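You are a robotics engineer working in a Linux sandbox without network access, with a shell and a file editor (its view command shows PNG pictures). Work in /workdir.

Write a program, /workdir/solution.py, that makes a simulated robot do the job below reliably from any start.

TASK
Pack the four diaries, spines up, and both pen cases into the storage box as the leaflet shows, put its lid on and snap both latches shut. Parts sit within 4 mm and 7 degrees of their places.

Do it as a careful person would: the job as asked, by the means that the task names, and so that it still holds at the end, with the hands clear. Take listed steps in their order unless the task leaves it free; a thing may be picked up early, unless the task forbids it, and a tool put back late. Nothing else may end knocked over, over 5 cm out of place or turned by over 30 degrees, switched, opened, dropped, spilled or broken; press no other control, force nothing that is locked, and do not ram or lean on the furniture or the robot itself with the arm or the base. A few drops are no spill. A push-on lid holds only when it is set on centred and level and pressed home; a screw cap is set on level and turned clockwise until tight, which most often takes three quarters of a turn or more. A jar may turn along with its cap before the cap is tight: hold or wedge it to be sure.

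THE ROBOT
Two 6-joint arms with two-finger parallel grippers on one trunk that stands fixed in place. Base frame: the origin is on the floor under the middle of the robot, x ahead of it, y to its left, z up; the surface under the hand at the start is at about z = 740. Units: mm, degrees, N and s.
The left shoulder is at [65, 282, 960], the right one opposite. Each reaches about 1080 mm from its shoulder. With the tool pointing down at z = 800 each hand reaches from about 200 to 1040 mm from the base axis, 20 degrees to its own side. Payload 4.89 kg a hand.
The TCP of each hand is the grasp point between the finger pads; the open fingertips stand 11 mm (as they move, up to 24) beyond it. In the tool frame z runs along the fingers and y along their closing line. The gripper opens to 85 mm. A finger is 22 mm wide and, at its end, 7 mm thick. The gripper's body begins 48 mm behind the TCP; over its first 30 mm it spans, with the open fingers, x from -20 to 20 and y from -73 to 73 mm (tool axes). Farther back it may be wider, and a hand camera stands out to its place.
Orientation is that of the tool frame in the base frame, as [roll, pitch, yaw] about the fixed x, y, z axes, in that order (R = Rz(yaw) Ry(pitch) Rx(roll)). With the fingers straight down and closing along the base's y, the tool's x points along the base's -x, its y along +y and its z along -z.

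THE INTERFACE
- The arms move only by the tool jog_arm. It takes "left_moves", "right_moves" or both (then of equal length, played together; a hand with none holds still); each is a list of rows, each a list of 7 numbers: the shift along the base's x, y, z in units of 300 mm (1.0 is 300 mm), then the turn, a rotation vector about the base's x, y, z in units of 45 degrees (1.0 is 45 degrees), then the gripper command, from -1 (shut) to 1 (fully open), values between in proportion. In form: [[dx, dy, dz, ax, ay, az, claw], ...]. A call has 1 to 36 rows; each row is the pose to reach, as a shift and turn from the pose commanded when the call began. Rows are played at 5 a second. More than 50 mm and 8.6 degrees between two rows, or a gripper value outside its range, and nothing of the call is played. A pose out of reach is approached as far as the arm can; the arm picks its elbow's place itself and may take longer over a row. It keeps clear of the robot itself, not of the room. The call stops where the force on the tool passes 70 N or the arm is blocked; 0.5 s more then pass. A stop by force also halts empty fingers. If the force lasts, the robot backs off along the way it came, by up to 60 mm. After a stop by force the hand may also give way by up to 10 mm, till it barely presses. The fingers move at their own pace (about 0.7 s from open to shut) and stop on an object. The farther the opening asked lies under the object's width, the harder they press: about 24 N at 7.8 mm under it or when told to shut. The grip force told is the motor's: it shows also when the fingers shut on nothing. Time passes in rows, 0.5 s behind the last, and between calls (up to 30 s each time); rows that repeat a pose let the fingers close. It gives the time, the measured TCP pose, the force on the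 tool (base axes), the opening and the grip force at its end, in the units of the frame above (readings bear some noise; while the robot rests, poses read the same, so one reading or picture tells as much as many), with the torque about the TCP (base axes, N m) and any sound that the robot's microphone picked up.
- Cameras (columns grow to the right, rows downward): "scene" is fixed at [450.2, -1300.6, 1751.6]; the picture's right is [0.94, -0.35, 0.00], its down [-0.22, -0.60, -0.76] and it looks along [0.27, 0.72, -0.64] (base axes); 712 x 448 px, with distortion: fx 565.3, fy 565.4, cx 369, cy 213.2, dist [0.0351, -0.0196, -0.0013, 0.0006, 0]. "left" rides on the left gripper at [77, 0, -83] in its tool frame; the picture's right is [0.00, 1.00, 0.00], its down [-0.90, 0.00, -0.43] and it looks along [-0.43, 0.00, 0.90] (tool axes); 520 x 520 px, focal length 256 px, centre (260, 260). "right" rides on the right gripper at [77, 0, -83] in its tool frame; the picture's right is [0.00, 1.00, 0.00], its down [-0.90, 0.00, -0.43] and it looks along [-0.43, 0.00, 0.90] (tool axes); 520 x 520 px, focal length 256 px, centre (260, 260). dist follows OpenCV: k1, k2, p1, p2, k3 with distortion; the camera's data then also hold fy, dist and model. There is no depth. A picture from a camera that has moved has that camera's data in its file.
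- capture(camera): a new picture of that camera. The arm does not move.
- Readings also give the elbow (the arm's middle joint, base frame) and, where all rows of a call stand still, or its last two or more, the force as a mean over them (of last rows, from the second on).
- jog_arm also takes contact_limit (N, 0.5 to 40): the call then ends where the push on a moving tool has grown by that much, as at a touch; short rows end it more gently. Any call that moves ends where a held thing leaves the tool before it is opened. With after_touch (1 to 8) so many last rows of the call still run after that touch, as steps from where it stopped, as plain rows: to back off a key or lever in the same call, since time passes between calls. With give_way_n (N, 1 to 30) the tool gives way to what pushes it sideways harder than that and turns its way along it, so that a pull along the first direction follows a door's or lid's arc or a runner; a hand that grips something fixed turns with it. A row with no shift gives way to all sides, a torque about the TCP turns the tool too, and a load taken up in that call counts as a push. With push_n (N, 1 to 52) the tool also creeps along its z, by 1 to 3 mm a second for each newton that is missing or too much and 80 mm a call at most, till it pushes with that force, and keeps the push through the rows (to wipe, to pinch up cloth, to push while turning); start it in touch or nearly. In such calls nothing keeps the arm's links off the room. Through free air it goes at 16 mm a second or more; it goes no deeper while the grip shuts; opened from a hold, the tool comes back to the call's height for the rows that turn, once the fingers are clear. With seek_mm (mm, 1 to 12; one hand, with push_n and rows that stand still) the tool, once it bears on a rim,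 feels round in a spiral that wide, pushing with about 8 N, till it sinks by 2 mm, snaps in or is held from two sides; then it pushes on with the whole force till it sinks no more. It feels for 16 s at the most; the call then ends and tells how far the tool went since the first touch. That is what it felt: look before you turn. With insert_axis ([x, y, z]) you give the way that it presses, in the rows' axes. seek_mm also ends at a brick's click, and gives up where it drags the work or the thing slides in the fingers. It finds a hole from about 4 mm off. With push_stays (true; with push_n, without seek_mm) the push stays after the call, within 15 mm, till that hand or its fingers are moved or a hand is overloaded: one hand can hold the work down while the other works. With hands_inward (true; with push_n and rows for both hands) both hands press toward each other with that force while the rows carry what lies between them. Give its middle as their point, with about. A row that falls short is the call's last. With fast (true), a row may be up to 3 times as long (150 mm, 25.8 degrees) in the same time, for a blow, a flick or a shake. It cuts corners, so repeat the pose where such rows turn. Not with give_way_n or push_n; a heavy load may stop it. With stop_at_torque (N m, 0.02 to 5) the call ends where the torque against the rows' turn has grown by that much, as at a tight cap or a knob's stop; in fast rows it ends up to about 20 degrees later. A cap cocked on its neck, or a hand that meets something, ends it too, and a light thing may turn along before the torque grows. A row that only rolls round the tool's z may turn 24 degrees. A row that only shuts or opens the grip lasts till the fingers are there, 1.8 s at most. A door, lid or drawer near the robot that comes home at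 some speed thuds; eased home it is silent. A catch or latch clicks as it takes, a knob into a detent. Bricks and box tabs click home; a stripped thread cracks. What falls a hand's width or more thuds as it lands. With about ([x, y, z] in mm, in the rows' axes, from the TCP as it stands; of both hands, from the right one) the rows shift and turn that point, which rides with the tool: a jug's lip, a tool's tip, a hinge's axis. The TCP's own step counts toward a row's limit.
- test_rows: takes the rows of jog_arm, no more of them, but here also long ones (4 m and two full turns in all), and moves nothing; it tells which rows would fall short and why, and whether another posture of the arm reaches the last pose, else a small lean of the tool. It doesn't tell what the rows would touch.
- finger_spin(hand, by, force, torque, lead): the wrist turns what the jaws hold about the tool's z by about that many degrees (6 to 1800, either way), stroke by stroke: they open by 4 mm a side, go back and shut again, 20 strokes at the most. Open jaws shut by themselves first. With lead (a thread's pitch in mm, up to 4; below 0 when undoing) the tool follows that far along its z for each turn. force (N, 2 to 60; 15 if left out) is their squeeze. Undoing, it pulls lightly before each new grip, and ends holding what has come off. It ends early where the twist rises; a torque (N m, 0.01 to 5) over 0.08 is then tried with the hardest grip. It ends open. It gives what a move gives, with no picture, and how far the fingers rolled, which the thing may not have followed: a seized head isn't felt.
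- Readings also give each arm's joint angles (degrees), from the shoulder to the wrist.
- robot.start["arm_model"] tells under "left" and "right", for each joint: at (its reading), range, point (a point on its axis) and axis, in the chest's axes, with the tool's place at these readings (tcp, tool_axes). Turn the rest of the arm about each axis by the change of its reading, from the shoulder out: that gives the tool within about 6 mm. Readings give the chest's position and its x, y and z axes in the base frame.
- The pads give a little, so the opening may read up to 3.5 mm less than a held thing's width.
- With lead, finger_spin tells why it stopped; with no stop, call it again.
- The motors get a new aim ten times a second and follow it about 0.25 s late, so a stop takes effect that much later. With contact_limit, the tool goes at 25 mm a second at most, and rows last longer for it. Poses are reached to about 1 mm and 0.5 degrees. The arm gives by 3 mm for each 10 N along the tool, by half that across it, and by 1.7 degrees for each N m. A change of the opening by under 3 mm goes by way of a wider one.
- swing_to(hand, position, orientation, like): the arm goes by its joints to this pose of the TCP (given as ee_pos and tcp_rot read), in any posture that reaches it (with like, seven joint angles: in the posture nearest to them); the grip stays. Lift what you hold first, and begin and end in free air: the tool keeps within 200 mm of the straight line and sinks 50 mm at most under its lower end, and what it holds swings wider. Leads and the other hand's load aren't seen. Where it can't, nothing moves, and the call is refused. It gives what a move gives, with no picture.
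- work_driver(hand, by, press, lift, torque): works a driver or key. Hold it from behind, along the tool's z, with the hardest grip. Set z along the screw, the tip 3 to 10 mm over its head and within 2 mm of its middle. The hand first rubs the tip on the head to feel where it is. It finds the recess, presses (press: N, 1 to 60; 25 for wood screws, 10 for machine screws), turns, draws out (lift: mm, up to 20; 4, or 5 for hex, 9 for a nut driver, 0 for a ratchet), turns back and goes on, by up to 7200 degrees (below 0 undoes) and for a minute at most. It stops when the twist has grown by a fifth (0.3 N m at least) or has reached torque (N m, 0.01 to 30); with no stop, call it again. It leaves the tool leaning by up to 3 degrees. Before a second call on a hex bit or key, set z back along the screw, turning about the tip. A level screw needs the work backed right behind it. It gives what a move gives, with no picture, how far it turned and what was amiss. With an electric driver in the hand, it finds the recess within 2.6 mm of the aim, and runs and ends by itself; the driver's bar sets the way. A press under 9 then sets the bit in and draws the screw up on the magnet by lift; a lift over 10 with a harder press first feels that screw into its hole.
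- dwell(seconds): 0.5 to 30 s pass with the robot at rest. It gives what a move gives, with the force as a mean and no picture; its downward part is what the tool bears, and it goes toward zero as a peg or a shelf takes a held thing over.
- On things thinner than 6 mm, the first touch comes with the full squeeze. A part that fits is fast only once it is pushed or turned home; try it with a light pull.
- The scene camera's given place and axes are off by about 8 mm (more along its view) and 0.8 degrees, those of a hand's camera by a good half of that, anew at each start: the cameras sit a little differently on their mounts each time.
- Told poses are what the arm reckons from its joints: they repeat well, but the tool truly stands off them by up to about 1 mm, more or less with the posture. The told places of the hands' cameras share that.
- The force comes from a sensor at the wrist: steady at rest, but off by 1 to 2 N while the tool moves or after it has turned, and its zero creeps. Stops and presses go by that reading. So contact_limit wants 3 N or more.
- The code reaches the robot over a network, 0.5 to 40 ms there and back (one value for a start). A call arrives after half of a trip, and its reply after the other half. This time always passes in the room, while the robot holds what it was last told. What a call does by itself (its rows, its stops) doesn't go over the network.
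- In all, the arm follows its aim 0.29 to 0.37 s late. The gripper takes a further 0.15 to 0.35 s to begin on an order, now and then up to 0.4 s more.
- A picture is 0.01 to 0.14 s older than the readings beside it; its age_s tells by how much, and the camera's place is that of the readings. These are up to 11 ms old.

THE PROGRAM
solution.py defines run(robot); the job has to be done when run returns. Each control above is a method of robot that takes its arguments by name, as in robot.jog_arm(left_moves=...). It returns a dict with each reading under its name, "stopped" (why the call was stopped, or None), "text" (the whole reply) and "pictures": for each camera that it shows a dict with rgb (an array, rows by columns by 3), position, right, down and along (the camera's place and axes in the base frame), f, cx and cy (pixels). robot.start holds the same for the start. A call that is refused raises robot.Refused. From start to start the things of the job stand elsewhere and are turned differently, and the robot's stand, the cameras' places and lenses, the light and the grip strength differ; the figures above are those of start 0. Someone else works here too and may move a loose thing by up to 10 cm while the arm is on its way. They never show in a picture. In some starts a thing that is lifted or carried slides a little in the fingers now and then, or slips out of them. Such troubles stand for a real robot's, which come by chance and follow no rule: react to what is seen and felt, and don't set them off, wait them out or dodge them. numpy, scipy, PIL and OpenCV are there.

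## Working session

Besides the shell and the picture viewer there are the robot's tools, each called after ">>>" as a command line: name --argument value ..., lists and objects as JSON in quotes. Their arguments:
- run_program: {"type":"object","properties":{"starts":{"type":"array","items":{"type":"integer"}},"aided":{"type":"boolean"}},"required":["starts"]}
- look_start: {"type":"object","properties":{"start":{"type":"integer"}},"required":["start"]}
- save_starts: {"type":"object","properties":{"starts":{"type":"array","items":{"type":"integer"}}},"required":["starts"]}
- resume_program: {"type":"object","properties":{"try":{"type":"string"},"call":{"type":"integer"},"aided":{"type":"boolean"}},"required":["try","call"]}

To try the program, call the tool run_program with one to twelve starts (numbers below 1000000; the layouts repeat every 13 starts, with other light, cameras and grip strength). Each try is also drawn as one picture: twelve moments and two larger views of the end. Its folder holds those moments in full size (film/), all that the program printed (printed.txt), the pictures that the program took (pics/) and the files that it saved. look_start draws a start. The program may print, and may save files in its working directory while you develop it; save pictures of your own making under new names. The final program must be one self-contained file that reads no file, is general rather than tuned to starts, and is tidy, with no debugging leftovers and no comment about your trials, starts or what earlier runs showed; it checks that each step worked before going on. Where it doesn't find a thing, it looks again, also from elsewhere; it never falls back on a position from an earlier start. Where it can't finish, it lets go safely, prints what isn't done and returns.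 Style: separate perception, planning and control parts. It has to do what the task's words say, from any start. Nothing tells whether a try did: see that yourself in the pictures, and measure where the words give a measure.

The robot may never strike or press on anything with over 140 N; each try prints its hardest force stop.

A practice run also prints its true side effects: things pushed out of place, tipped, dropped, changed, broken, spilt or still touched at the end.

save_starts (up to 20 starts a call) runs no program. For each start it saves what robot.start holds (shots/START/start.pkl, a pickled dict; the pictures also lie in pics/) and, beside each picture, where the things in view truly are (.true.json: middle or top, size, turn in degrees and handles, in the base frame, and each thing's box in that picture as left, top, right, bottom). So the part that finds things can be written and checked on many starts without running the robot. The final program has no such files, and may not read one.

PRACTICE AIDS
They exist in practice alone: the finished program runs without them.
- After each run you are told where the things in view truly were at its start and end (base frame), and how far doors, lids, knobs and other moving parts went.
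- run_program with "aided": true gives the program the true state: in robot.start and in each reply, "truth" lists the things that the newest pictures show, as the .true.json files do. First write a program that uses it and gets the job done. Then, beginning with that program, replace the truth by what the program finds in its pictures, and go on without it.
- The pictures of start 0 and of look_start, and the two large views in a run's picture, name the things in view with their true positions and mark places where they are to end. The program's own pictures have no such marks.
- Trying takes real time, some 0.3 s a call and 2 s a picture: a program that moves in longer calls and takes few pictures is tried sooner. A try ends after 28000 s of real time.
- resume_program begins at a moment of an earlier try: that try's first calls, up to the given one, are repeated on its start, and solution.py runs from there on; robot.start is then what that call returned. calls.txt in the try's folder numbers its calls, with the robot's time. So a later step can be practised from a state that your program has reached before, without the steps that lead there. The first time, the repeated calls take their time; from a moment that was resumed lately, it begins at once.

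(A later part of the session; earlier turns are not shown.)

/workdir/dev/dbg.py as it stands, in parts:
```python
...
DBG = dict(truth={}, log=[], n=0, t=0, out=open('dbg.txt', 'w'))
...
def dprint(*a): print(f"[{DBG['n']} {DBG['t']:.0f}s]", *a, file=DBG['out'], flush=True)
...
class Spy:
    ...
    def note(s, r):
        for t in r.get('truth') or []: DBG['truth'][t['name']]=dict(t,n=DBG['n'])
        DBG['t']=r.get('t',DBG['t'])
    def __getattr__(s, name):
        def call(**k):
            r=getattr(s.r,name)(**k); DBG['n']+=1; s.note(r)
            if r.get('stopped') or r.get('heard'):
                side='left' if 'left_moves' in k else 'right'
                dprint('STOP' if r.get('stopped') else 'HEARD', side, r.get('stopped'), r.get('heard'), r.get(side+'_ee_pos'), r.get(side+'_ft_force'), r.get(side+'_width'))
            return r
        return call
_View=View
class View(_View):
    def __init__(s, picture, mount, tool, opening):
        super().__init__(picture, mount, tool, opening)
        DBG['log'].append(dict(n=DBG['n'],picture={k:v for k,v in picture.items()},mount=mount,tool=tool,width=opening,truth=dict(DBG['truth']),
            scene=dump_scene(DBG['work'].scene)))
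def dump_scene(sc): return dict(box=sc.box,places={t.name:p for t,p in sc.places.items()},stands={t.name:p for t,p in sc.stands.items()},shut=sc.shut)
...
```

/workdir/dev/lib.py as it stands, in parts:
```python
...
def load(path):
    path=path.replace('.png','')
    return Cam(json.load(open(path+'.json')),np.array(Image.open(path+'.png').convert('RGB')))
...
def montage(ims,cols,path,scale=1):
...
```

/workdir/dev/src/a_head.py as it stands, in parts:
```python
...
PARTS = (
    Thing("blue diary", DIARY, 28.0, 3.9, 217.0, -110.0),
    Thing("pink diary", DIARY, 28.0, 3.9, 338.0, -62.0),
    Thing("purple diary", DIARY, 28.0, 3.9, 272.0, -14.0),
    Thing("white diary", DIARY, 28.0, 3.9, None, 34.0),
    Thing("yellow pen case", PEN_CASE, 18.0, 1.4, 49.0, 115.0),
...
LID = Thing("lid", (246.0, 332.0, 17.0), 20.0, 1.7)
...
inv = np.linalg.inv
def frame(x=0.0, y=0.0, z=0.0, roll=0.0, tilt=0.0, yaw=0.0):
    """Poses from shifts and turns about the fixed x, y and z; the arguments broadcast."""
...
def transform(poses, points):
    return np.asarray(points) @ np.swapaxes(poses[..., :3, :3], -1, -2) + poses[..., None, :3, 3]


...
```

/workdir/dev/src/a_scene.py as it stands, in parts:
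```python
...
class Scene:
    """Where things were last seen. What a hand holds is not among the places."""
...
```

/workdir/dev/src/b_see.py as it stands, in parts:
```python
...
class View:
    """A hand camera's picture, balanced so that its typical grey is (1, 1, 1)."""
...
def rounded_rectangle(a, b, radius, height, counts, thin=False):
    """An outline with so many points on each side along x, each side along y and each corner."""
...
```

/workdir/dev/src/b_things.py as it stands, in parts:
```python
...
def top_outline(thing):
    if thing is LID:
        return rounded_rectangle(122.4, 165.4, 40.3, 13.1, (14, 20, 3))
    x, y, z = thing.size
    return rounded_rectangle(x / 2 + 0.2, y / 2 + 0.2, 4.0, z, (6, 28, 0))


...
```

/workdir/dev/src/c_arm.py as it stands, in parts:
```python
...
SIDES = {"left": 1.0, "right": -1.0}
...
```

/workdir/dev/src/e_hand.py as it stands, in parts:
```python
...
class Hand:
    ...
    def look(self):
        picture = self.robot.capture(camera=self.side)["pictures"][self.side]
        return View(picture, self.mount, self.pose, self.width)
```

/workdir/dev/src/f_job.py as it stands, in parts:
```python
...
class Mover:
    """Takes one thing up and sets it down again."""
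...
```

```bash
cd /workdir/runs/014_start2; cut -c1-190 dbg.txt | head -150; wc -l /workdir/solution.py
```

```text
[35 77s]     thing blue d sup 0.93 n 62 d 0.7 0.47 true-est [ 0.7 -3.1  0. ] yaw -0.5 tilt 0/0.0
[35 77s]     thing pink d sup 1.00 n 40 d 0.7 0.53 true-est [1.7 2.5 0. ] yaw -0.6 tilt 0/0.0
[35 77s]     thing purple sup 0.73 n 19 d 10.0 0.41 true-est [ 0.5 12.6  0. ] yaw 0.3 tilt 0/0.0
[35 77s]     thing purple sup 1.00 n 25 d 0.7 0.40 true-est [ 1.7 -0.   6. ] yaw 0.3 tilt 0/0.0
[35 77s]     thing white  sup 1.00 n 40 d 1.5 0.91 true-est [2.5 0.2 0. ] yaw -0.3 tilt 0/0.0
[35 77s]     thing yellow sup 0.39 n 12 d 10.0 0.00 true-est [ 0.3 87.   0. ] yaw -1.3 tilt 0/0.0
[35 77s]     thing yellow sup 0.48 n 13 d 10.0 0.13 true-est [25.9 58.6  6. ] yaw -19.9 tilt 0/0.0
[35 77s]     thing green  sup 0.85 n 34 d 0.9 0.27 true-est [1.  2.8 0. ] yaw -0.5 tilt 0/0.0
[35 77s]     thing lid sup 1.00 n 76 d 0.4 1.45 true-est [ 0.5 -0.7  0.3] yaw 0.7 tilt 0/0.0
[40 89s]     thing purple sup 1.00 n 40 d 0.4 0.41 true-est [-0.3  0.3  0. ] yaw -0.0 tilt 0/0.0
[40 89s]     thing yellow sup 0.95 n 38 d 0.6 0.77 true-est [-0.9  1.3  0. ] yaw -0.3 tilt 0/0.0
[40 89s]   home blue d [-185.7    1.8    6.     0.     0.    83. ] 
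[40 89s] PLAN blue diary left cost 2.9 lean 0 tip [  0.   0. 108.] cam [ -0. -77. 215.] 0,11 -> blue diary True 0 (1.9s)
[43 97s]     thing blue d sup 0.91 n 62 d 0.2 0.53 true-est [-0.6 -0.7  0. ] yaw -0.4 tilt 0/0.0
[51 117s]     hand blue d sup 0.84 n 36 d 1.5 [ 0.1 -2.6 -7.4 -0.9  0.   0.1] true-est [0.4 0.3 7.2] yaw 0.2 tilt 6/5.4
[51 117s]     box  sup 0.89 n 109 d 0.2  true-est [-0.1 -0.5 -0.5] yaw -0.5 tilt 0/0.0
[53 124s]     hand blue d sup 0.86 n 37 d 1.3 [ 0.2 -1.  -0.2 -0.5 -0.  -0.1] true-est [-0.   1.5  6.7] yaw -0.3 tilt 3/1.4
[53 124s]     box  sup 0.91 n 77 d 0.1  true-est [-0.3 -0.3 -0.5] yaw -0.4 tilt 0/0.0
[56 130s]     hand blue d sup 0.86 n 37 d 1.3 [ 0.2  0.1  0.2  0.1  0.  -0.1] true-est [-0.3  0.8  7.5] yaw -0.2 tilt 3/2.7
[56 130s]     box  sup 0.88 n 37 d 0.2  true-est [-0.6 -0.3 -0.5] yaw -0.3 tilt 0/0.0
[56 130s]   seat blue d [-0.9  0.8 -1.1  0.3  0.2  0. ] (None, Dock(tilt=2.5, rise=0, spare=5))
[59 135s]     box  sup 0.90 n 97 d 0.1  true-est [-0.3 -0.  -0.5] yaw -0.4 tilt 0/0.0
[59 135s]     thing blue d sup 0.91 n 62 d 0.2 0.44 true-est [-0.9 -0.7  0. ] yaw -0.2 tilt 0/0.0
[59 135s]   home blue d [ 0.6  2.4 -0.   0.   0.  -0.2] 
[59 135s]   home pink d [-209.   147.9    6.     0.     0.    83.2] 
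[59 135s] PLAN pink diary left cost 1.8 lean 0 tip [ 0.  0. 98.] cam [ -0. -77. 205.] -6,11 -> pink diary True 0 (0.9s)
[62 141s]     thing pink d sup 0.85 n 34 d 0.4 0.55 true-est [0.2 2.4 0. ] yaw -0.4 tilt 0/0.0
[72 163s]     hand pink d sup 1.00 n 27 d 1.7 [ 0.5  1.7 -6.8 -0.8 -0.  -0. ] true-est [-1.   0.3  7. ] yaw -0.2 tilt 8/7.6
[72 163s]     box  sup 0.86 n 130 d 0.1  true-est [-0.4 -0.  -0.5] yaw -0.5 tilt 0/0.0
[74 170s]     hand pink d sup 1.00 n 26 d 2.6 [ 0.4 -0.7  0.6 -0.4 -0.  -0.1] true-est [-1.2  0.4  6.4] yaw -0.3 tilt 3/2.3
[74 170s]     box  sup 0.90 n 77 d 0.1  true-est [-1.5 -0.1 -0.5] yaw -0.6 tilt 0/0.0
[77 176s]     hand pink d sup 1.00 n 26 d 2.7 [ 0.4  0.5  0.1  0.2  0.  -0.1] true-est [-1.1  0.4  5.6] yaw 0.2 tilt 1/0.1
[77 176s]     box  sup 0.78 n 28 d 0.4  true-est [-0.3 -0.3 -0.5] yaw -0.4 tilt 0/0.0
[77 176s]   seat pink d [ 0.6 -0.3 -0.6  0.  -0.1  0.5] (None, Dock(tilt=0, rise=0, spare=5))
[80 181s]     box  sup 0.86 n 102 d 0.2  true-est [-0.4 -0.1 -0.5] yaw -0.5 tilt 0/0.0
[80 181s]     thing pink d sup 0.91 n 62 d 0.2 0.51 true-est [-0.4 -0.3  0. ] yaw 0.1 tilt 0/0.0
[80 181s]   home pink d [-0.1  0.8  0.   0.   0.   0.4] 
[80 181s]   home purple [-284.5  -49.2    6.     0.     0.    82.5] 
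[80 181s] PLAN purple diary right cost 0.0 lean 0 tip [ 0.  0. 98.] cam [ -0. -77. 205.] 0,11 -> purple diary True 0 (0.6s)
[85 194s]     thing purple sup 0.91 n 62 d 0.2 0.43 true-est [ 0.4 -0.3 -0. ] yaw -0.5 tilt 0/0.0
[93 214s]     hand purple sup 0.97 n 36 d 0.4 [ 0.4  1.5 -9.5  1.2  0.  -0.1] true-est [-1.  -1.5  4.9] yaw 0.5 tilt 0/1.3
[93 214s]     box  sup 0.87 n 121 d 0.1  true-est [-0.7 -0.1 -0.5] yaw -0.5 tilt 0/0.0
[97 220s]     hand purple sup 0.97 n 36 d 0.4 [ 0.4 -0.   0.  -0.   0.  -0.1] true-est [-0.9 -0.9  4.4] yaw -0.3 tilt 1/0.2
[97 220s]     box  sup 0.89 n 118 d 0.2  true-est [-0.7 -0.  -0.5] yaw -0.5 tilt 0/0.0
[99 226s]     hand purple sup 1.00 n 37 d 0.4 [ 0.2 -0.8  0.5 -0.5 -0.  -0.2] true-est [ 0.1 -1.1  4.5] yaw -0.2 tilt 1/0.3
[99 226s]     box  sup 0.86 n 44 d 0.2  true-est [-0.5  0.4 -0.5] yaw -0.8 tilt 0/0.0
[102 232s]     hand purple sup 1.00 n 37 d 0.4 [ 0.4  0.3  0.   0.2  0.  -0.3] true-est [ 0.  -1.2  4.6] yaw 0.4 tilt 1/0.1
[102 232s]     box  sup 0.93 n 28 d 0.4  true-est [-0.2 -0.1 -0.5] yaw -0.6 tilt 0/0.0
[102 232s]   seat purple [ 0.4 -0.8 -1.6 -0.1  0.   0.3] (None, Dock(tilt=0, rise=0, spare=5))
[105 238s]     box  sup 0.91 n 92 d 0.2  true-est [-0.8  0.5 -0.5] yaw -0.6 tilt 0/0.0
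[105 238s]     thing purple sup 0.91 n 62 d 0.2 0.32 true-est [0.1 0.1 0. ] yaw -0.1 tilt 0/0.0
[105 238s]   home purple [ 0.1 -0.6 -0.   0.   0.   0.5] 
[105 238s]   home white  [-315.    96.7    6.     0.     0.    82.7] 
[105 238s] PLAN white diary right cost 1.0 lean 21 tip [ 0.  0. 98.] cam [  -0.  -110.2  170.3] 0,11 -> white diary True 0 (0.9s)
[108 243s]     thing white  sup 0.79 n 54 d 0.2 1.29 true-est [ -0.5 -10.4   0. ] yaw -0.4 tilt 0/0.0
[108 243s] PLAN white diary left cost 0.9 lean 21 tip [ 0.  0. 98.] cam [ -0.   33.5 225.5] 0,11 -> white diary True 0 (0.4s)
[113 256s]     thing white  sup 0.91 n 62 d 0.3 1.12 true-est [-0.5  1.1  0. ] yaw -0.3 tilt 0/0.0
[113 256s] PLAN white diary right cost 1.0 lean 21 tip [ 0.  0. 98.] cam [  -0.  -110.2  170.3] 0,11 -> white diary True 0 (0.7s)
[118 269s]     thing white  sup 0.75 n 51 d 0.2 1.24 true-est [-0.5 -0.9  0. ] yaw -0.6 tilt 0/0.0
[126 288s]     hand white  sup 0.79 n 38 d 0.7 [ -5.2   2.7  13.1 -12.1  -0.2  -3.4] true-est [  5.5 -14.3 -14.6] yaw 3.6 tilt 0/12.1
[126 288s]     box  sup 0.81 n 91 d 0.2  true-est [-1.1 -0.4 -0.5] yaw -0.5 tilt 0/0.0
[130 294s]     hand white  sup 0.81 n 29 d 2.6 [  0.7  17.7 -13.8  10.9  -0.1   0.3] true-est [ -1.3 -19.6   4.2] yaw -0.0 tilt 13/12.2
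[130 294s]     box  sup 0.87 n 76 d 0.5  true-est [-0.9 -1.1 -0.5] yaw -0.6 tilt 0/0.0
[134 300s]     hand white  sup 0.71 n 34 d 7.6 [-3.2  6.7  8.9 -8.1  0.1 -2.8] true-est [  4.  -34.4  -9.3] yaw 3.0 tilt 1/8.4
[134 300s]     box  sup 0.78 n 103 d 0.2  true-est [-0.9 -0.2 -0.5] yaw -0.4 tilt 0/0.0
[136 307s]     hand white  sup 1.00 n 32 d 0.7 [  0.9 -14.9  12.5  -7.6   0.4   2.4] true-est [ -1.6 -11.8  -9.6] yaw -2.5 tilt 2/6.6
[136 307s]     box  sup 0.67 n 47 d 0.2  true-est [ 0.1 -1.6 -0.5] yaw -0.4 tilt 0/0.0
[140 315s]     hand white  sup 0.86 n 38 d 0.6 [ 1.2 34.1 -5.9 -0.2 -0.   1.7] true-est [ -2.4 -45.4  -7.8] yaw -2.3 tilt 10/5.2
[140 315s]     box  sup 0.78 n 75 d 0.4  true-est [ 0.  -0.2 -0.5] yaw 0.0 tilt 0/0.0
[144 323s]     hand white  sup 0.77 n 41 d 0.8 [ -1.1  -8.2 -23.5  -6.5  -0.3  -1.4] true-est [  2.2 -52.7  -2.4] yaw 1.9 tilt 5/8.4
[144 323s]     box  sup 1.00 n 6 d 1.2  true-est [ 0.7 -1.  -0.5] yaw 0.2 tilt 0/0.0
[144 323s]     box  sup 0.24 n 39 d 0.3  true-est [ -93.4 -278.9   -0.5] yaw -87.6 tilt 0/0.0
[148 331s]     box  sup 0.62 n 122 d 0.3  true-est [ 0.   0.1 -0.5] yaw 0.1 tilt 0/0.0
[152 337s]     hand white  sup 0.87 n 48 d 1.0 [-2.5 -1.6  1.8 -2.5  0.  -2. ] true-est [  4.2 -54.7  -6.3] yaw 2.4 tilt 5/2.4
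[152 337s]     box  sup 0.15 n 4 d 1.1  true-est [ 24.8 -13.1  -0.5] yaw 2.0 tilt 0/0.0
[152 337s]     box  sup 0.15 n 25 d 0.3  true-est [ 331.1 -129.3   -0.5] yaw -26.5 tilt 0/0.0
[155 341s]     box  sup 0.66 n 131 d 0.3  true-est [ 0.1 -0.3 -0.5] yaw 0.1 tilt 0/0.0
[156 343s] STOP right stopped in row 6 (right hand): the force on the tool changed by as much as was asked; the commanded pose now lies on the row's line, as far along as the tool got None [
[157 343s]     hand white  sup 0.88 n 44 d 0.7 [-1.2  6.4 -3.5  3.9  0.   0.7] true-est [  0.1 -57.5   1.2] yaw -0.2 tilt 7/3.4
[157 343s]     box  sup 0.11 n 3 d 2.7  true-est [ 25.  -27.2  -0.5] yaw 5.8 tilt 0/0.0
[157 343s]     box  sup 0.13 n 22 d 0.3  true-est [ 310.  -173.3   -0.5] yaw -33.1 tilt 0/0.0
[160 346s]     box  sup 0.64 n 128 d 0.3  true-est [ 0.1 -0.2 -0.5] yaw 0.1 tilt 0/0.0
[160 346s]   seat white  [ -0.    5.5 155.2   3.4   0.1   0.1] ("stopped in row 6 (right hand): the force on the tool changed by as much as was asked; the commanded pose now lies on the row'
[164 352s]     hand white  sup 0.98 n 40 d 5.2 [  5.8 -19.1   2.6  -9.1   0.9  -0.1] true-est [ -6.3 -47.  -15. ] yaw -0.1 tilt 3/9.4
[164 352s]     box  sup 0.15 n 5 d 0.8  true-est [25.  -6.8 -0.5] yaw 3.1 tilt 0/0.0
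[164 352s]     box  sup 0.13 n 24 d 0.5  true-est [ 296.9 -199.    -0.5] yaw -38.1 tilt 0/0.0
[167 356s]     box  sup 0.66 n 132 d 0.3  true-est [ 0.6  0.3 -0.5] yaw 0.1 tilt 0/0.0
[168 358s] STOP right stopped in row 6 (right hand): the force on the tool changed by as much as was asked; the commanded pose now lies on the row's line, as far along as the tool got None [
[169 358s]     hand white  sup 0.83 n 43 d 0.7 [-1.6 -4.3 -9.7 -4.9  0.6  1.3] true-est [ -0.3 -61.9  -0.4] yaw -1.1 tilt 0/5.3
[169 358s]     box  sup 1.00 n 2 d 7.0  true-est [ 0.8  0.  -0.5] yaw 0.3 tilt 0/0.0
[169 358s]     box  sup 0.12 n 22 d 0.3  true-est [-123.9 -284.7   -0.5] yaw 74.7 tilt 0/0.0
[172 362s]     box  sup 0.64 n 124 d 0.3  true-est [ 0.5 -0.  -0.5] yaw 0.1 tilt 0/0.0
[172 362s]   seat white  [ -0.6  -5.4 153.   -5.2   0.1   0.3] ("stopped in row 6 (right hand): the force on the tool changed by as much as was asked; the commanded pose now lies on the row'
[176 368s]     hand white  sup 0.87 n 45 d 0.7 [-0.8  1.2 -0.5  0.8 -0.   0.6] true-est [  0.3 -62.8   0.4] yaw -0.2 tilt 6/2.8
[176 368s]     box  sup 0.09 n 2 d 10.0  true-est [24.3 -0.1 -0.5] yaw 4.5 tilt 0/0.0
[176 368s]     box  sup 0.15 n 29 d 0.5  true-est [-371.6   22.8   -0.5] yaw 4.3 tilt 0/0.0
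[179 371s]     box  sup 0.66 n 131 d 0.3  true-est [ 0.2 -0.  -0.5] yaw 0.1 tilt 0/0.0
[180 374s] STOP right stopped in row 7 (right hand): the force on the tool changed by as much as was asked; the commanded pose now lies on the row's line, as far along as the tool got None [
[181 374s]     hand white  sup 0.95 n 38 d 6.7 [12.1 -4.6  3.4 -7.6  1.2  0.1] true-est [-13.7 -67.7 -12. ] yaw -0.4 tilt 3/7.8
[181 374s]     box  sup 0.19 n 6 d 0.9  true-est [25.1  1.7 -0.5] yaw 2.2 tilt 0/0.0
[181 374s]     box  sup 0.15 n 27 d 0.4  true-est [-367.4   -7.7   -0.5] yaw 8.8 tilt 0/0.0
[184 377s]     box  sup 0.62 n 122 d 0.3  true-est [ 0.3 -0.2 -0.5] yaw 0.1 tilt 0/0.0
[184 377s]   seat white  [  7.7  -0.2 158.9  -0.1  -0.1  -0.2] ("stopped in row 7 (right hand): the force on the tool changed by as much as was asked; the commanded pose now lies on the row'
[188 384s]     hand white  sup 0.88 n 51 d 0.7 [-0.1  2.2 -1.3 -4.4  0.   2.7] true-est [ -3.2 -72.1  -4. ] yaw -2.3 tilt 5/0.8
[188 384s]     box  sup 0.21 n 4 d 0.9  true-est [21.6 -5.7 -0.5] yaw 0.6 tilt 0/0.0
[188 384s]     box  sup 0.18 n 32 d 0.3  true-est [-334.7  140.6   -0.5] yaw 6.0 tilt 0/0.0
[191 388s]     box  sup 0.74 n 148 d 0.3  true-est [ 0.1 -0.  -0.5] yaw 0.3 tilt 0/0.0
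[195 394s]     hand white  sup 0.89 n 50 d 0.7 [-1.   3.6 -1.2  2.2  0.  -0.2] true-est [  1.1 -73.3   0.1] yaw 0.7 tilt 9/4.9
[195 394s]     box  sup 0.21 n 4 d 0.9  true-est [19.8 -4.  -0.5] yaw 0.9 tilt 0/0.0
[195 394s]     box  sup 0.19 n 32 d 0.3  true-est [-324.3  145.4   -0.5] yaw 5.2 tilt 0/0.0
[198 397s]     box  sup 0.71 n 142 d 0.3  true-est [ 0.2 -0.3 -0.5] yaw 0.2 tilt 0/0.0
[199 399s] STOP right stopped in row 6 (right hand): the force on the tool changed by as much as was asked; the commanded pose now lies on the row's line, as far along as the tool got None [
[200 399s]     hand white  sup 0.77 n 17 d 10.0 [  0.9 -72.    7.1  -6.5   0.6  -3.9] true-est [ -1.8 -11.2  -7.8] yaw 3.4 tilt 3/3.5
[200 399s]     box  sup 1.00 n 4 d 2.4  true-est [ 1.6  2.1 -0.5] yaw 1.0 tilt 0/0.0
[200 399s]     box  sup 0.16 n 31 d 0.4  true-est [ -77.  -329.3   -0.5] yaw -84.8 tilt 0/0.0
[203 403s]     box  sup 0.74 n 147 d 0.3  true-est [ 0.6  0.4 -0.5] yaw 0.3 tilt 0/0.0
[203 403s]   seat white  [-14.7   0.3 160.4   3.4  -4.3   0.1] ("stopped in row 6 (right hand): the force on the tool changed by as much as was asked; the commanded pose now lies on the row'
[207 409s]     hand white  sup 0.95 n 38 d 5.1 [14.5  5.2 -1.9 -6.9  0.8 -0.9] true-est [-13.8 -89.9  -9.1] yaw 0.3 tilt 3/3.6
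[207 409s]     box  sup 0.53 n 8 d 1.1  true-est [11.3 -7.3 -0.5] yaw 2.0 tilt 0/0.0
[207 409s]     box  sup 0.15 n 27 d 0.4  true-est [-225.  -284.3   -0.5] yaw 86.7 tilt 0/0.0
[210 413s]     box  sup 0.73 n 146 d 0.3  true-est [ 0.3  0.2 -0.5] yaw 0.3 tilt 0/0.0
[212 419s]     hand white  sup 0.82 n 18 d 10.0 [  3.3 -65.8   6.4  -6.7   0.3  -7.1] true-est [ -2.3 -18.6  -7.9] yaw 7.5 tilt 3/6.5
[212 419s]     box  sup 0.77 n 10 d 3.6  true-est [ 0.4 -0.9 -0.5] yaw -0.7 tilt 0/0.0
[212 419s]     box  sup 0.11 n 18 d 0.2  true-est [-340.6  -51.7   -0.5] yaw 44.4 tilt 0/0.0
[215 422s]     box  sup 0.73 n 146 d 0.3  true-est [ 0.5  0.6 -0.5] yaw 0.3 tilt 0/0.0
[218 429s]     hand white  sup 0.95 n 36 d 4.6 [18.4  6.4 -3.1 -6.4  1.7 -0.8] true-est [-19.1 -90.2  -7.1] yaw 1.2 tilt 5/9.5
[218 429s]     box  sup 0.50 n 4 d 6.3  true-est [ -4.6 -13.7  -0.5] yaw -6.1 tilt 0/0.0
[218 429s]     box  sup 0.11 n 16 d 0.3  true-est [-340.9  -66.8   -0.5] yaw 45.3 tilt 0/0.0
[221 433s]     box  sup 0.76 n 152 d 0.3  true-est [ 0.3  0.2 -0.5] yaw 0.3 tilt 0/0.0
[221 433s]   seat white  [-0.1 -0.4 -1.3 -0.1  0.2  0.2] (None, Dock(tilt=5, rise=6, spare=5))
[224 438s]     box  sup 0.73 n 11 d 1.4  true-est [ 2.5 -9.2 -0.5] yaw 1.7 tilt 0/0.0
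[230 449s]     box  sup 0.83 n 159 d 0.2  true-est [-0.2  0.8 -0.5] yaw 0.1 tilt 0/0.0
[233 452s]     thing blue d sup 1.00 n 40 d 0.5 0.48 true-est [-0.9  1.   0. ] yaw 0.4 tilt 0/0.0
[233 452s]     thing pink d sup 1.00 n 68 d 0.4 0.56 true-est [0.3 0.7 0. ] yaw -0.3 tilt 0/0.0
[233 452s]     thing purple sup 1.00 n 40 d 0.5 0.40 true-est [0.8 0.2 0. ] yaw -0.4 tilt 0/0.0
[233 452s]     thing white  sup 0.53 n 21 d 1.3 0.09 true-est [  3.4 -82.7  -2. ] yaw 3.9 tilt 6/0.0
[233 452s]     thing white  sup 0.85 n 34 d 0.9 0.78 true-est [ 3.4  4.  -2. ] yaw 3.8 tilt 6/0.0
[233 452s]     thing yellow sup 1.00 n 40 d 1.0 0.80 true-est [0.2 1.4 0. ] yaw 0.5 tilt 0/0.0
[233 452s]     thing green  sup 1.00 n 34 d 0.9 0.29 true-est [1.6 2.6 0. ] yaw 0.1 tilt 0/0.0
[233 452s]     thing lid sup 1.00 n 9 d 6.2 1.49 true-est [ 1.1 -0.7  0.3] yaw 0.3 tilt 0/0.0
[233 452s]     thing lid sup 0.47 n 58 d 0.3 0.87 true-est [ 132.9 -300.2    0.3] yaw -65.0 tilt 0/0.0
[233 452s]     thing lid sup 0.30 n 36 d 0.5 0.74 true-est [ 172.5 -588.5 -151.7] yaw -60.3 tilt 0/0.0
[236 459s]     thing lid sup 1.00 n 126 d 0.3 1.41 true-est [-0.3  0.3  0.3] yaw 0.3 tilt 0/0.0
[236 459s]   home white  [-218.2  139.4    6.     0.     0.    80.3] 
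[236 459s] PLAN white diary right cost 0.8 lean 14 tip [ 0.  0. 98.] cam [  -0.  -100.6  183.2] -3,11 -> white diary True 0 (0.3s)
[239 466s]     thing white  sup 0.71 n 48 d 0.6 0.80 true-est [ 1.2  1.8 -2. ] yaw 1.5 tilt 6/0.0
[242 470s]     box  sup 0.91 n 169 d 0.2  true-est [-0.2  0.7 -0.5] yaw 0.2 tilt 0/0.0
[245 474s]     thing blue d sup 1.00 n 40 d 0.5 0.48 true-est [-1.1  0.8  0. ] yaw 0.3 tilt 0/0.0
[245 474s]     thing pink d sup 1.00 n 68 d 0.4 0.56 true-est [0.  0.4 0. ] yaw -0.3 tilt 0/0.0
[245 474s]     thing purple sup 1.00 n 40 d 0.4 0.40 true-est [0.7 0.1 0. ] yaw -0.4 tilt 0/0.0
1547 /workdir/solution.py
```

View /workdir/runs/014_start2/film.png

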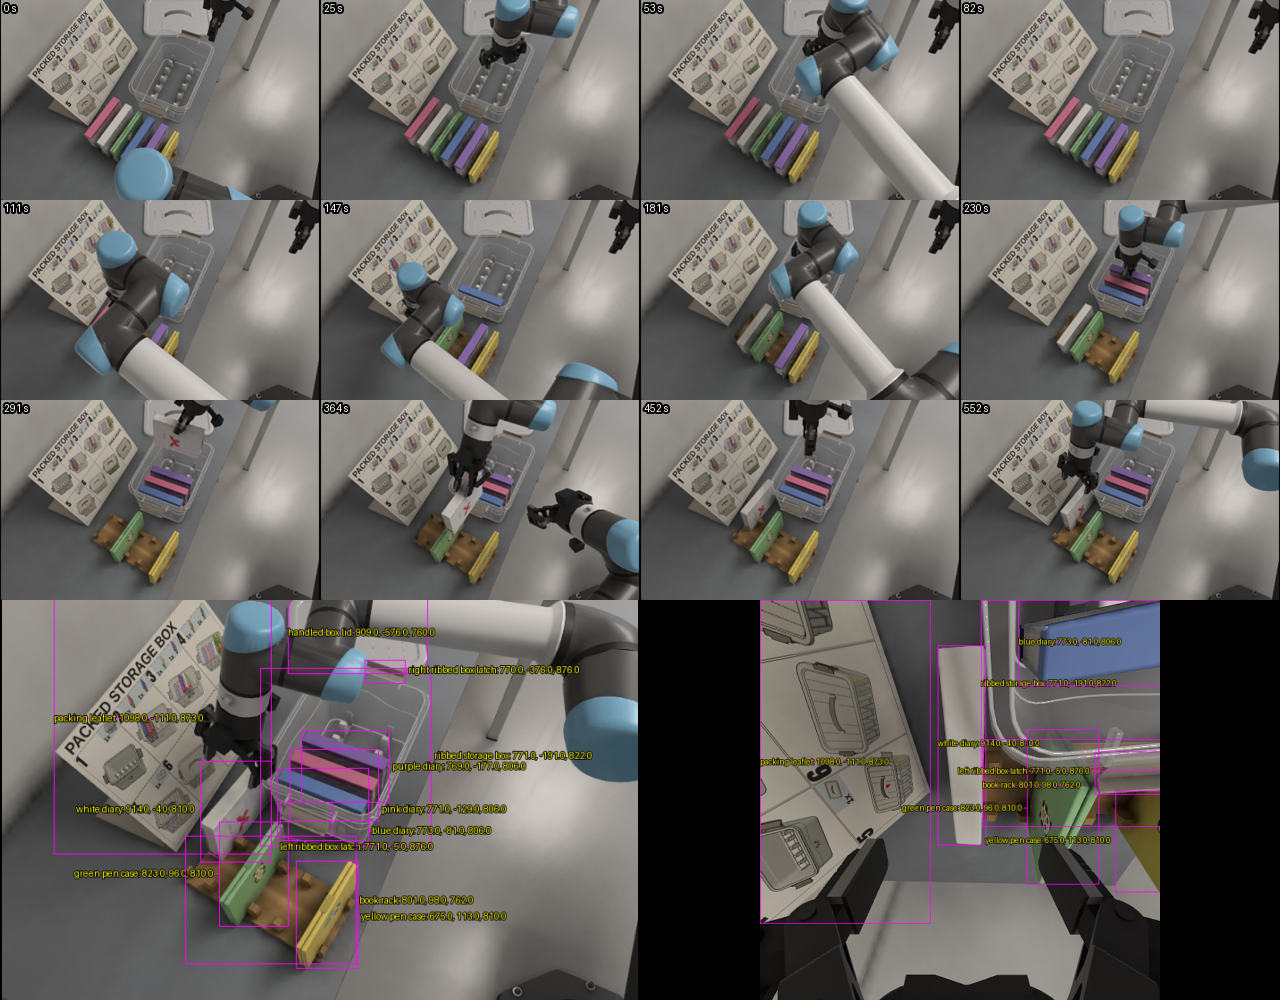

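```bash
cd /workdir/dev; cat > lg.py <<'EOF'
import sys, pickle, glob, numpy as np, cv2, importlib.util, subprocess
from lib import montage
np.set_printoptions(precision=1, suppress=True, linewidth=200)
src=''.join(open('/workdir/dev/src/'+f).read() for f in open('/workdir/dev/order.txt').read().split())
def trace_note(k,t,r,e): return r
exec(compile(src,'src','exec'),globals())
BY={t.name.split()[0]:t for t in (*PARTS,LID)}
def log(run): return pickle.load(open(glob.glob(f'/workdir/runs/{run}*/log.pkl')[0],'rb'))
def view(e): return View(e['picture'],e['mount'],e['tool'],e['width'])
def at(L,n): return next(e for e in L if e['n']==n)
def scene_of(e):
    s=e['scene']; f=lambda d:{BY[k.split()[0]]:v for k,v in d.items()}
    return Scene(s['box'],f(s['places']),f(s['stands']),s['shut'])
def six(T): return np.r_[T[:3,3],Rotation.from_matrix(T[:3,:3]).as_euler('xyz',degrees=True)]
def big(e,S=2): return cv2.resize(np.asarray(e['picture']['rgb']).astype(np.uint8),None,fx=S,fy=S,interpolation=cv2.INTER_CUBIC)
def dots(im,px,col,S=2,r=1):
    for p in np.reshape(px,(-1,2)):
        if np.abs(p).max()<3000: cv2.circle(im,tuple(np.round(((p+0.5)*S-0.5)*8).astype(int).tolist()),int(r*8),col,-1,cv2.LINE_AA,3)
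EOF
echo "a_head.py a_grip.py a_scene.py b_see.py b_things.py c_arm.py c_world.py d_plan.py e_hand.py f_job.py" > order.txt
cat > build.sh <<'EOF'
#!/bin/bash
cd /workdir/dev/src; cat $(cat ../order.txt) > /workdir/solution.py
cd ..; for f in "$@"; do cat $f >> /workdir/solution.py; done
EOF
python - <<'EOF'
from lg import *
L=log('014')
print([e['n'] for e in L])
montage([np.asarray(at(L,n)['picture']['rgb']).astype(np.uint8) for n in (51,56,72,93,108,118,126,130,136)],3,'/tmp/m.png')
print(at(L,93)['truth']['purple diary'])
EOF
```

```text
[5, 8, 11, 14, 19, 22, 26, 30, 35, 40, 43, 51, 53, 56, 59, 62, 72, 74, 77, 80, 85, 93, 97, 99, 102, 105, 108, 113, 118, 126, 130, 134, 136, 140, 144, 148, 152, 155, 157, 160, 164, 167, 169, 172, 176, 179, 181, 184, 188, 191, 195, 198, 200, 203, 207, 210, 212, 215, 218, 221, 224, 230, 233, 236, 239, 242, 245, 248, 251, 254, 257, 260, 263, 266, 269, 272, 275, 278, 281, 284, 287]
{'name': 'purple diary', 'centre': [772.0, -176.0, 981.0], 'size': [28.0, 170.0, 124.0], 'yaw': 91.0, 'tilt': 0, 'foot_top_z': [918.0, 1043.0], 'n': 93}
```

View /tmp/m.png

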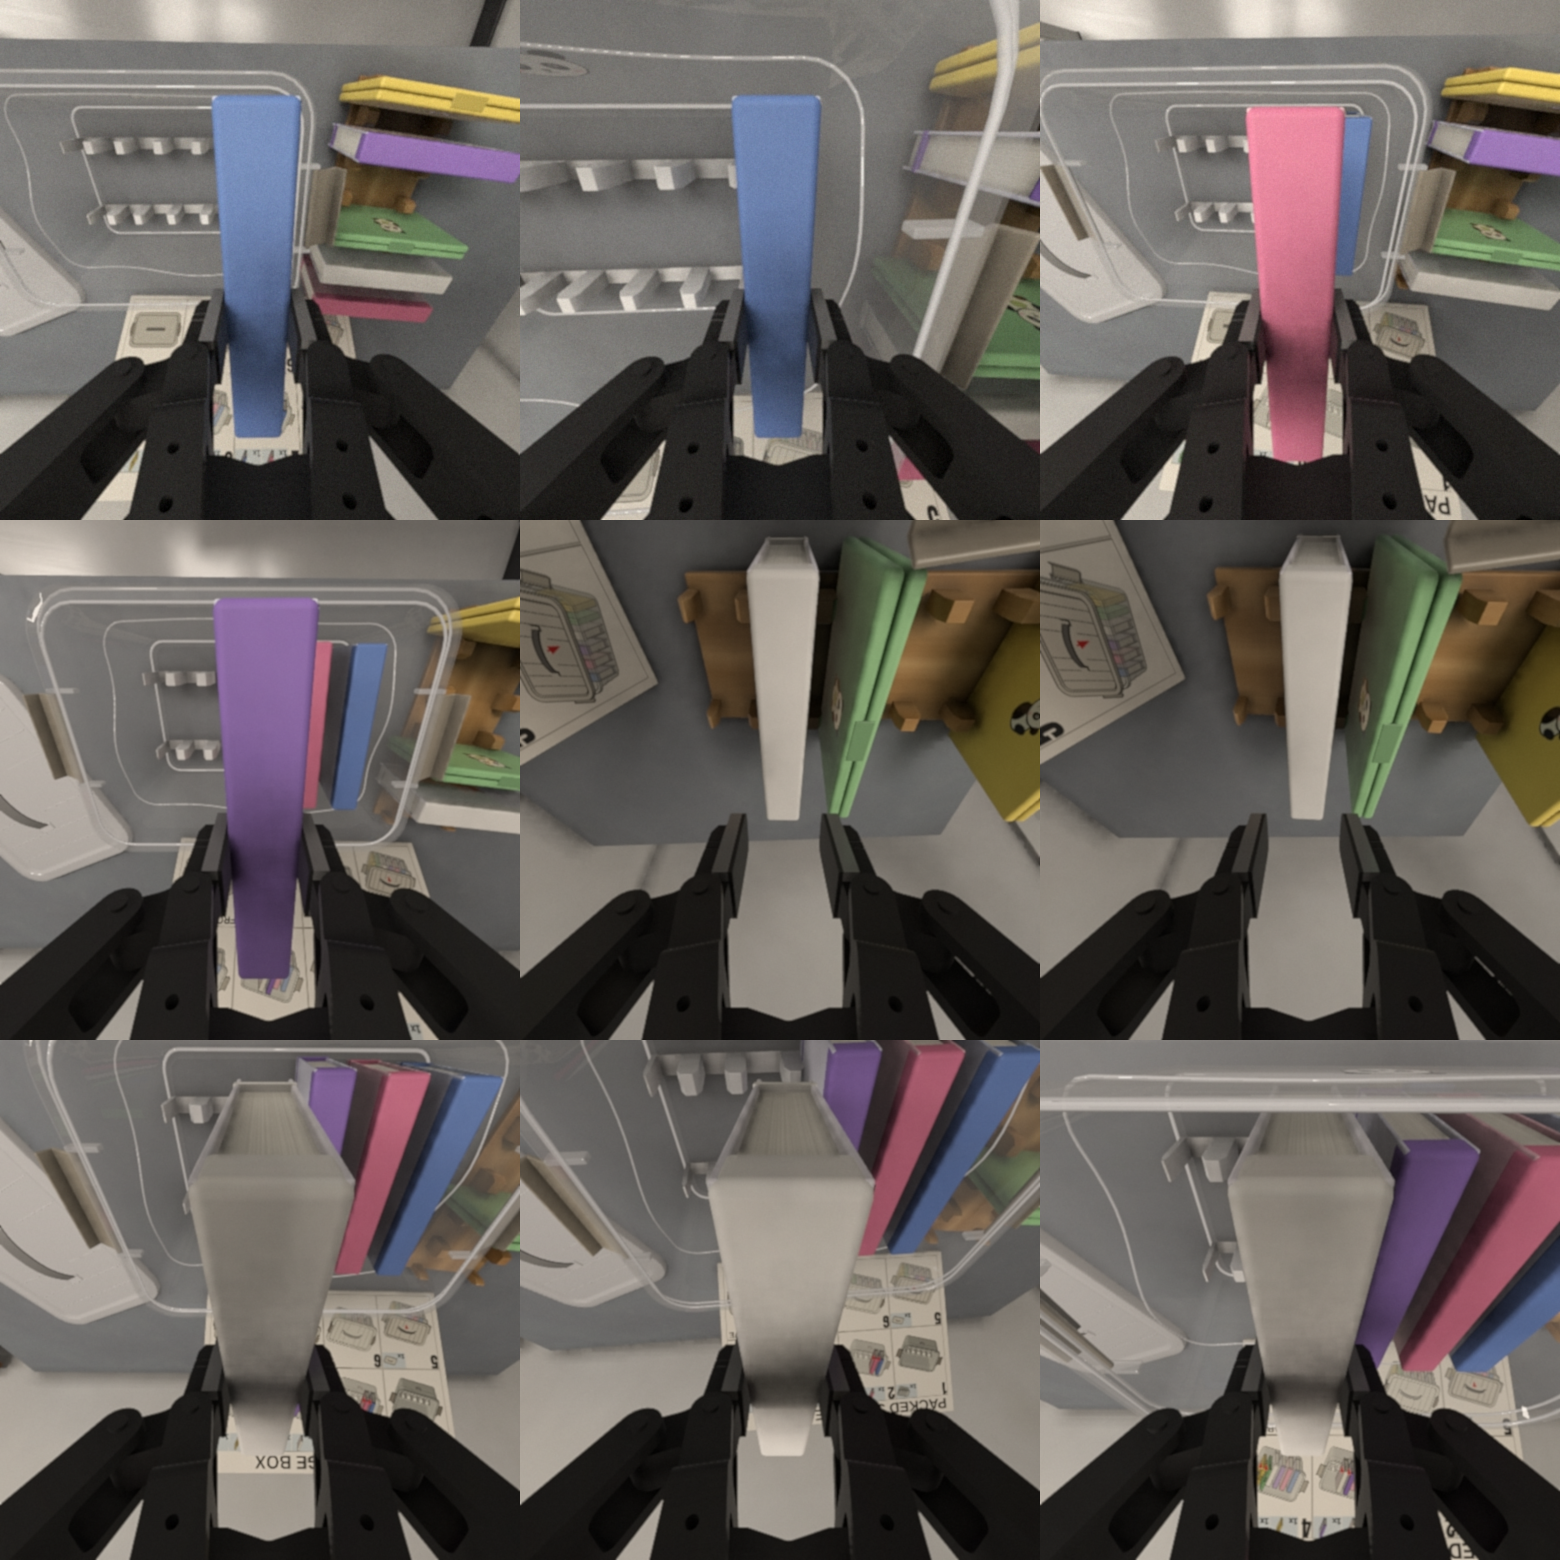

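```bash
cd /workdir/dev; python - <<'EOF'
from lg import *
L=log('014')
def crop(n,x,y,w,h,S): 
    im=np.asarray(at(L,n)['picture']['rgb']).astype(np.uint8)[y:y+h,x:x+w]
    return cv2.resize(im,None,fx=S,fy=S,interpolation=cv2.INTER_CUBIC)
montage([crop(93,200,50,130,110,4),crop(130,170,20,260,220,2),crop(136,340,50,173,146,3),crop(56,370,100,130,110,4),crop(108,210,0,260,220,2),crop(105,180,0,260,220,2)],3,'/tmp/m.png')
EOF
```

```text
(no output)
```

View /tmp/m.png

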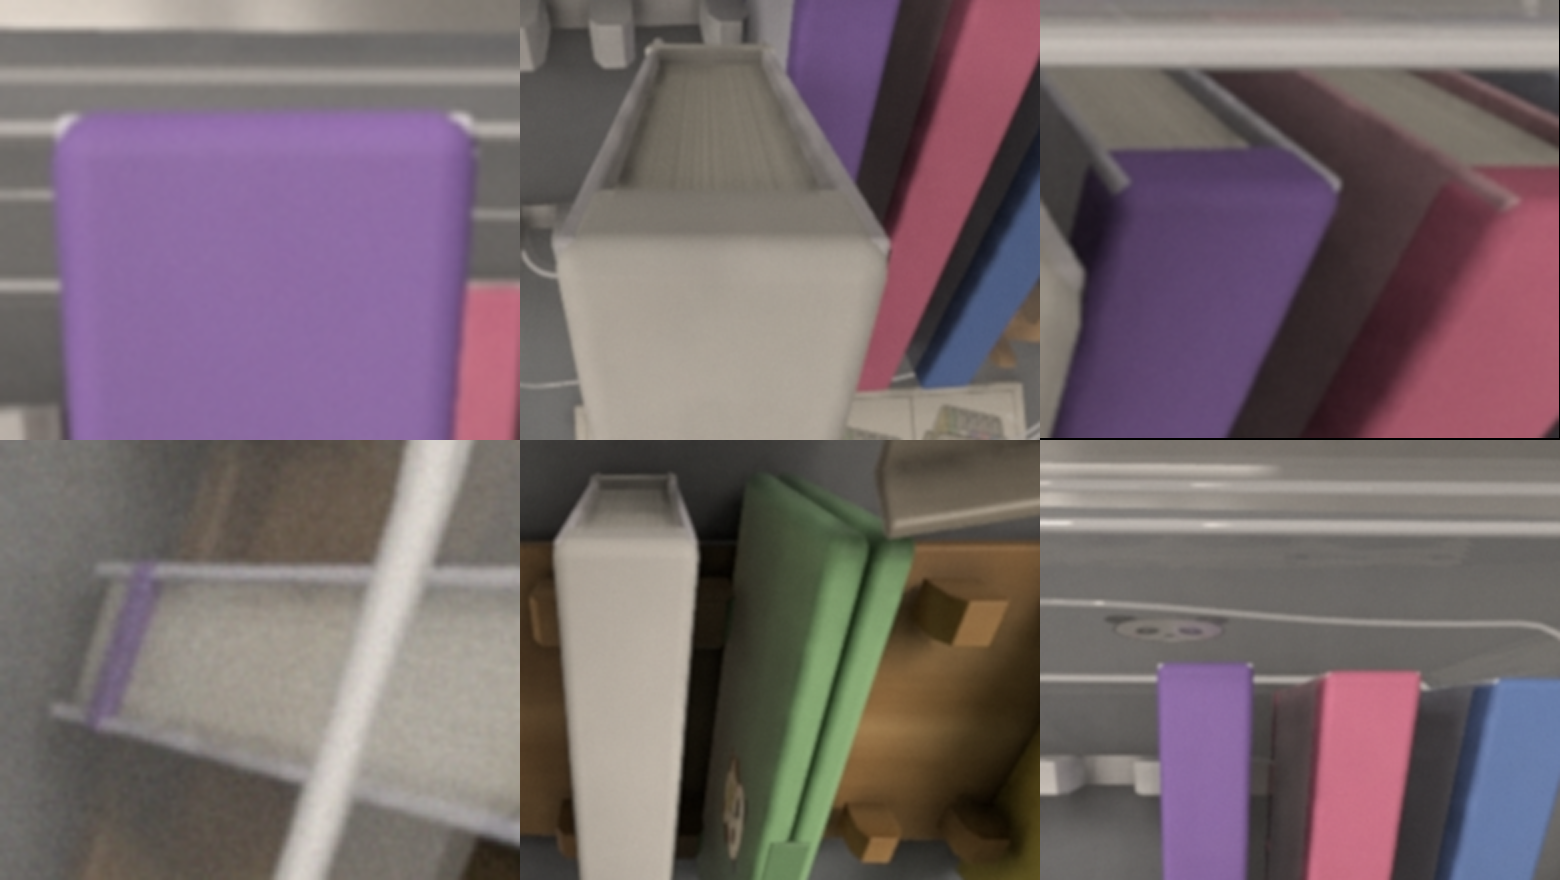

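```bash
cd /workdir/dev; python - <<'EOF'
s=open('dbg.py').read()
s=s.replace("""        for t in r.get('truth') or []: DBG['truth'][t['name']]=dict(t,n=DBG['n'])
        DBG['t']=r.get('t',DBG['t'])
""","""        DBG['t']=r.get('t',DBG['t'])
        if 'left_ee_pos' in r: DBG['r']=r
        R=DBG['r']
        for t in r.get('truth') or []:
            old=DBG['truth'].get(t['name']); new=DBG['truth'][t['name']]=dict(t,n=DBG['n'],held=None)
            th=next((p for p in PARTS if p.name==t['name']), LID if 'lid' in t['name'] else None)
            for side in SIDES:
                c=transform(inv(frame(*R[side+'_ee_pos'],*R[side+'_tcp_rot'])),[t['centre']])[0]
                if th and abs(c[1])<10 and np.linalg.norm(c)<110 and R[side+'_grip_force']>5 and R[side+'_width']>8: new['held']=c
            if old is None or 'latch' in t['name']: continue
            if new['held'] is not None and old['held'] is not None:
                if np.linalg.norm(new['held']-old['held'])>2.6: dprint('!!SLID',t['name'],old['held'],'->',new['held'],'tilt',old['tilt'],t['tilt'],'since',old['n'])
            elif new['held'] is None and np.linalg.norm(np.subtract(t['centre'],old['centre']))>(4 if old['held'] is None else 15):
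                dprint('!!MOVED' if old['held'] is None else '!!FELL',t['name'],old['centre'],old['yaw'],'->',t['centre'],t['yaw'],'tilt',t['tilt'],'since',old['n'])
""")
open('dbg.py','w').write(s)
open('x1.py','w').write('''
def find_in_hand(views, thing, tool, grip): return None
_holding=Mover.holding
def _h(s):
    if s.thing in s.work.scene.places: s.hand.look(); dprint('REF',s.thing.name)
    DBG['log'][-1]['grip']=s.grip
    return _holding(s)
Mover.holding=_h
_inspect=Mover.inspect
def _i(s):
    k=len(DBG['log']); _inspect(s)
    DBG['log'][k].update(held=s.thing.name,nominal=s.grip)
Mover.inspect=_i
''')
s=open('src/b_things.py').read()
s=s.replace("rounded_rectangle(x / 2 + 0.2, y / 2 + 0.2, 4.0, z, (6, 28, 0))","rounded_rectangle(x / 2, y / 2, 4.0, z - 2, (6, 28, 0))")
open('src/b_things.py','w').write(s)
EOF
./build.sh dbg.py x1.py
```

```text
(no output)
```

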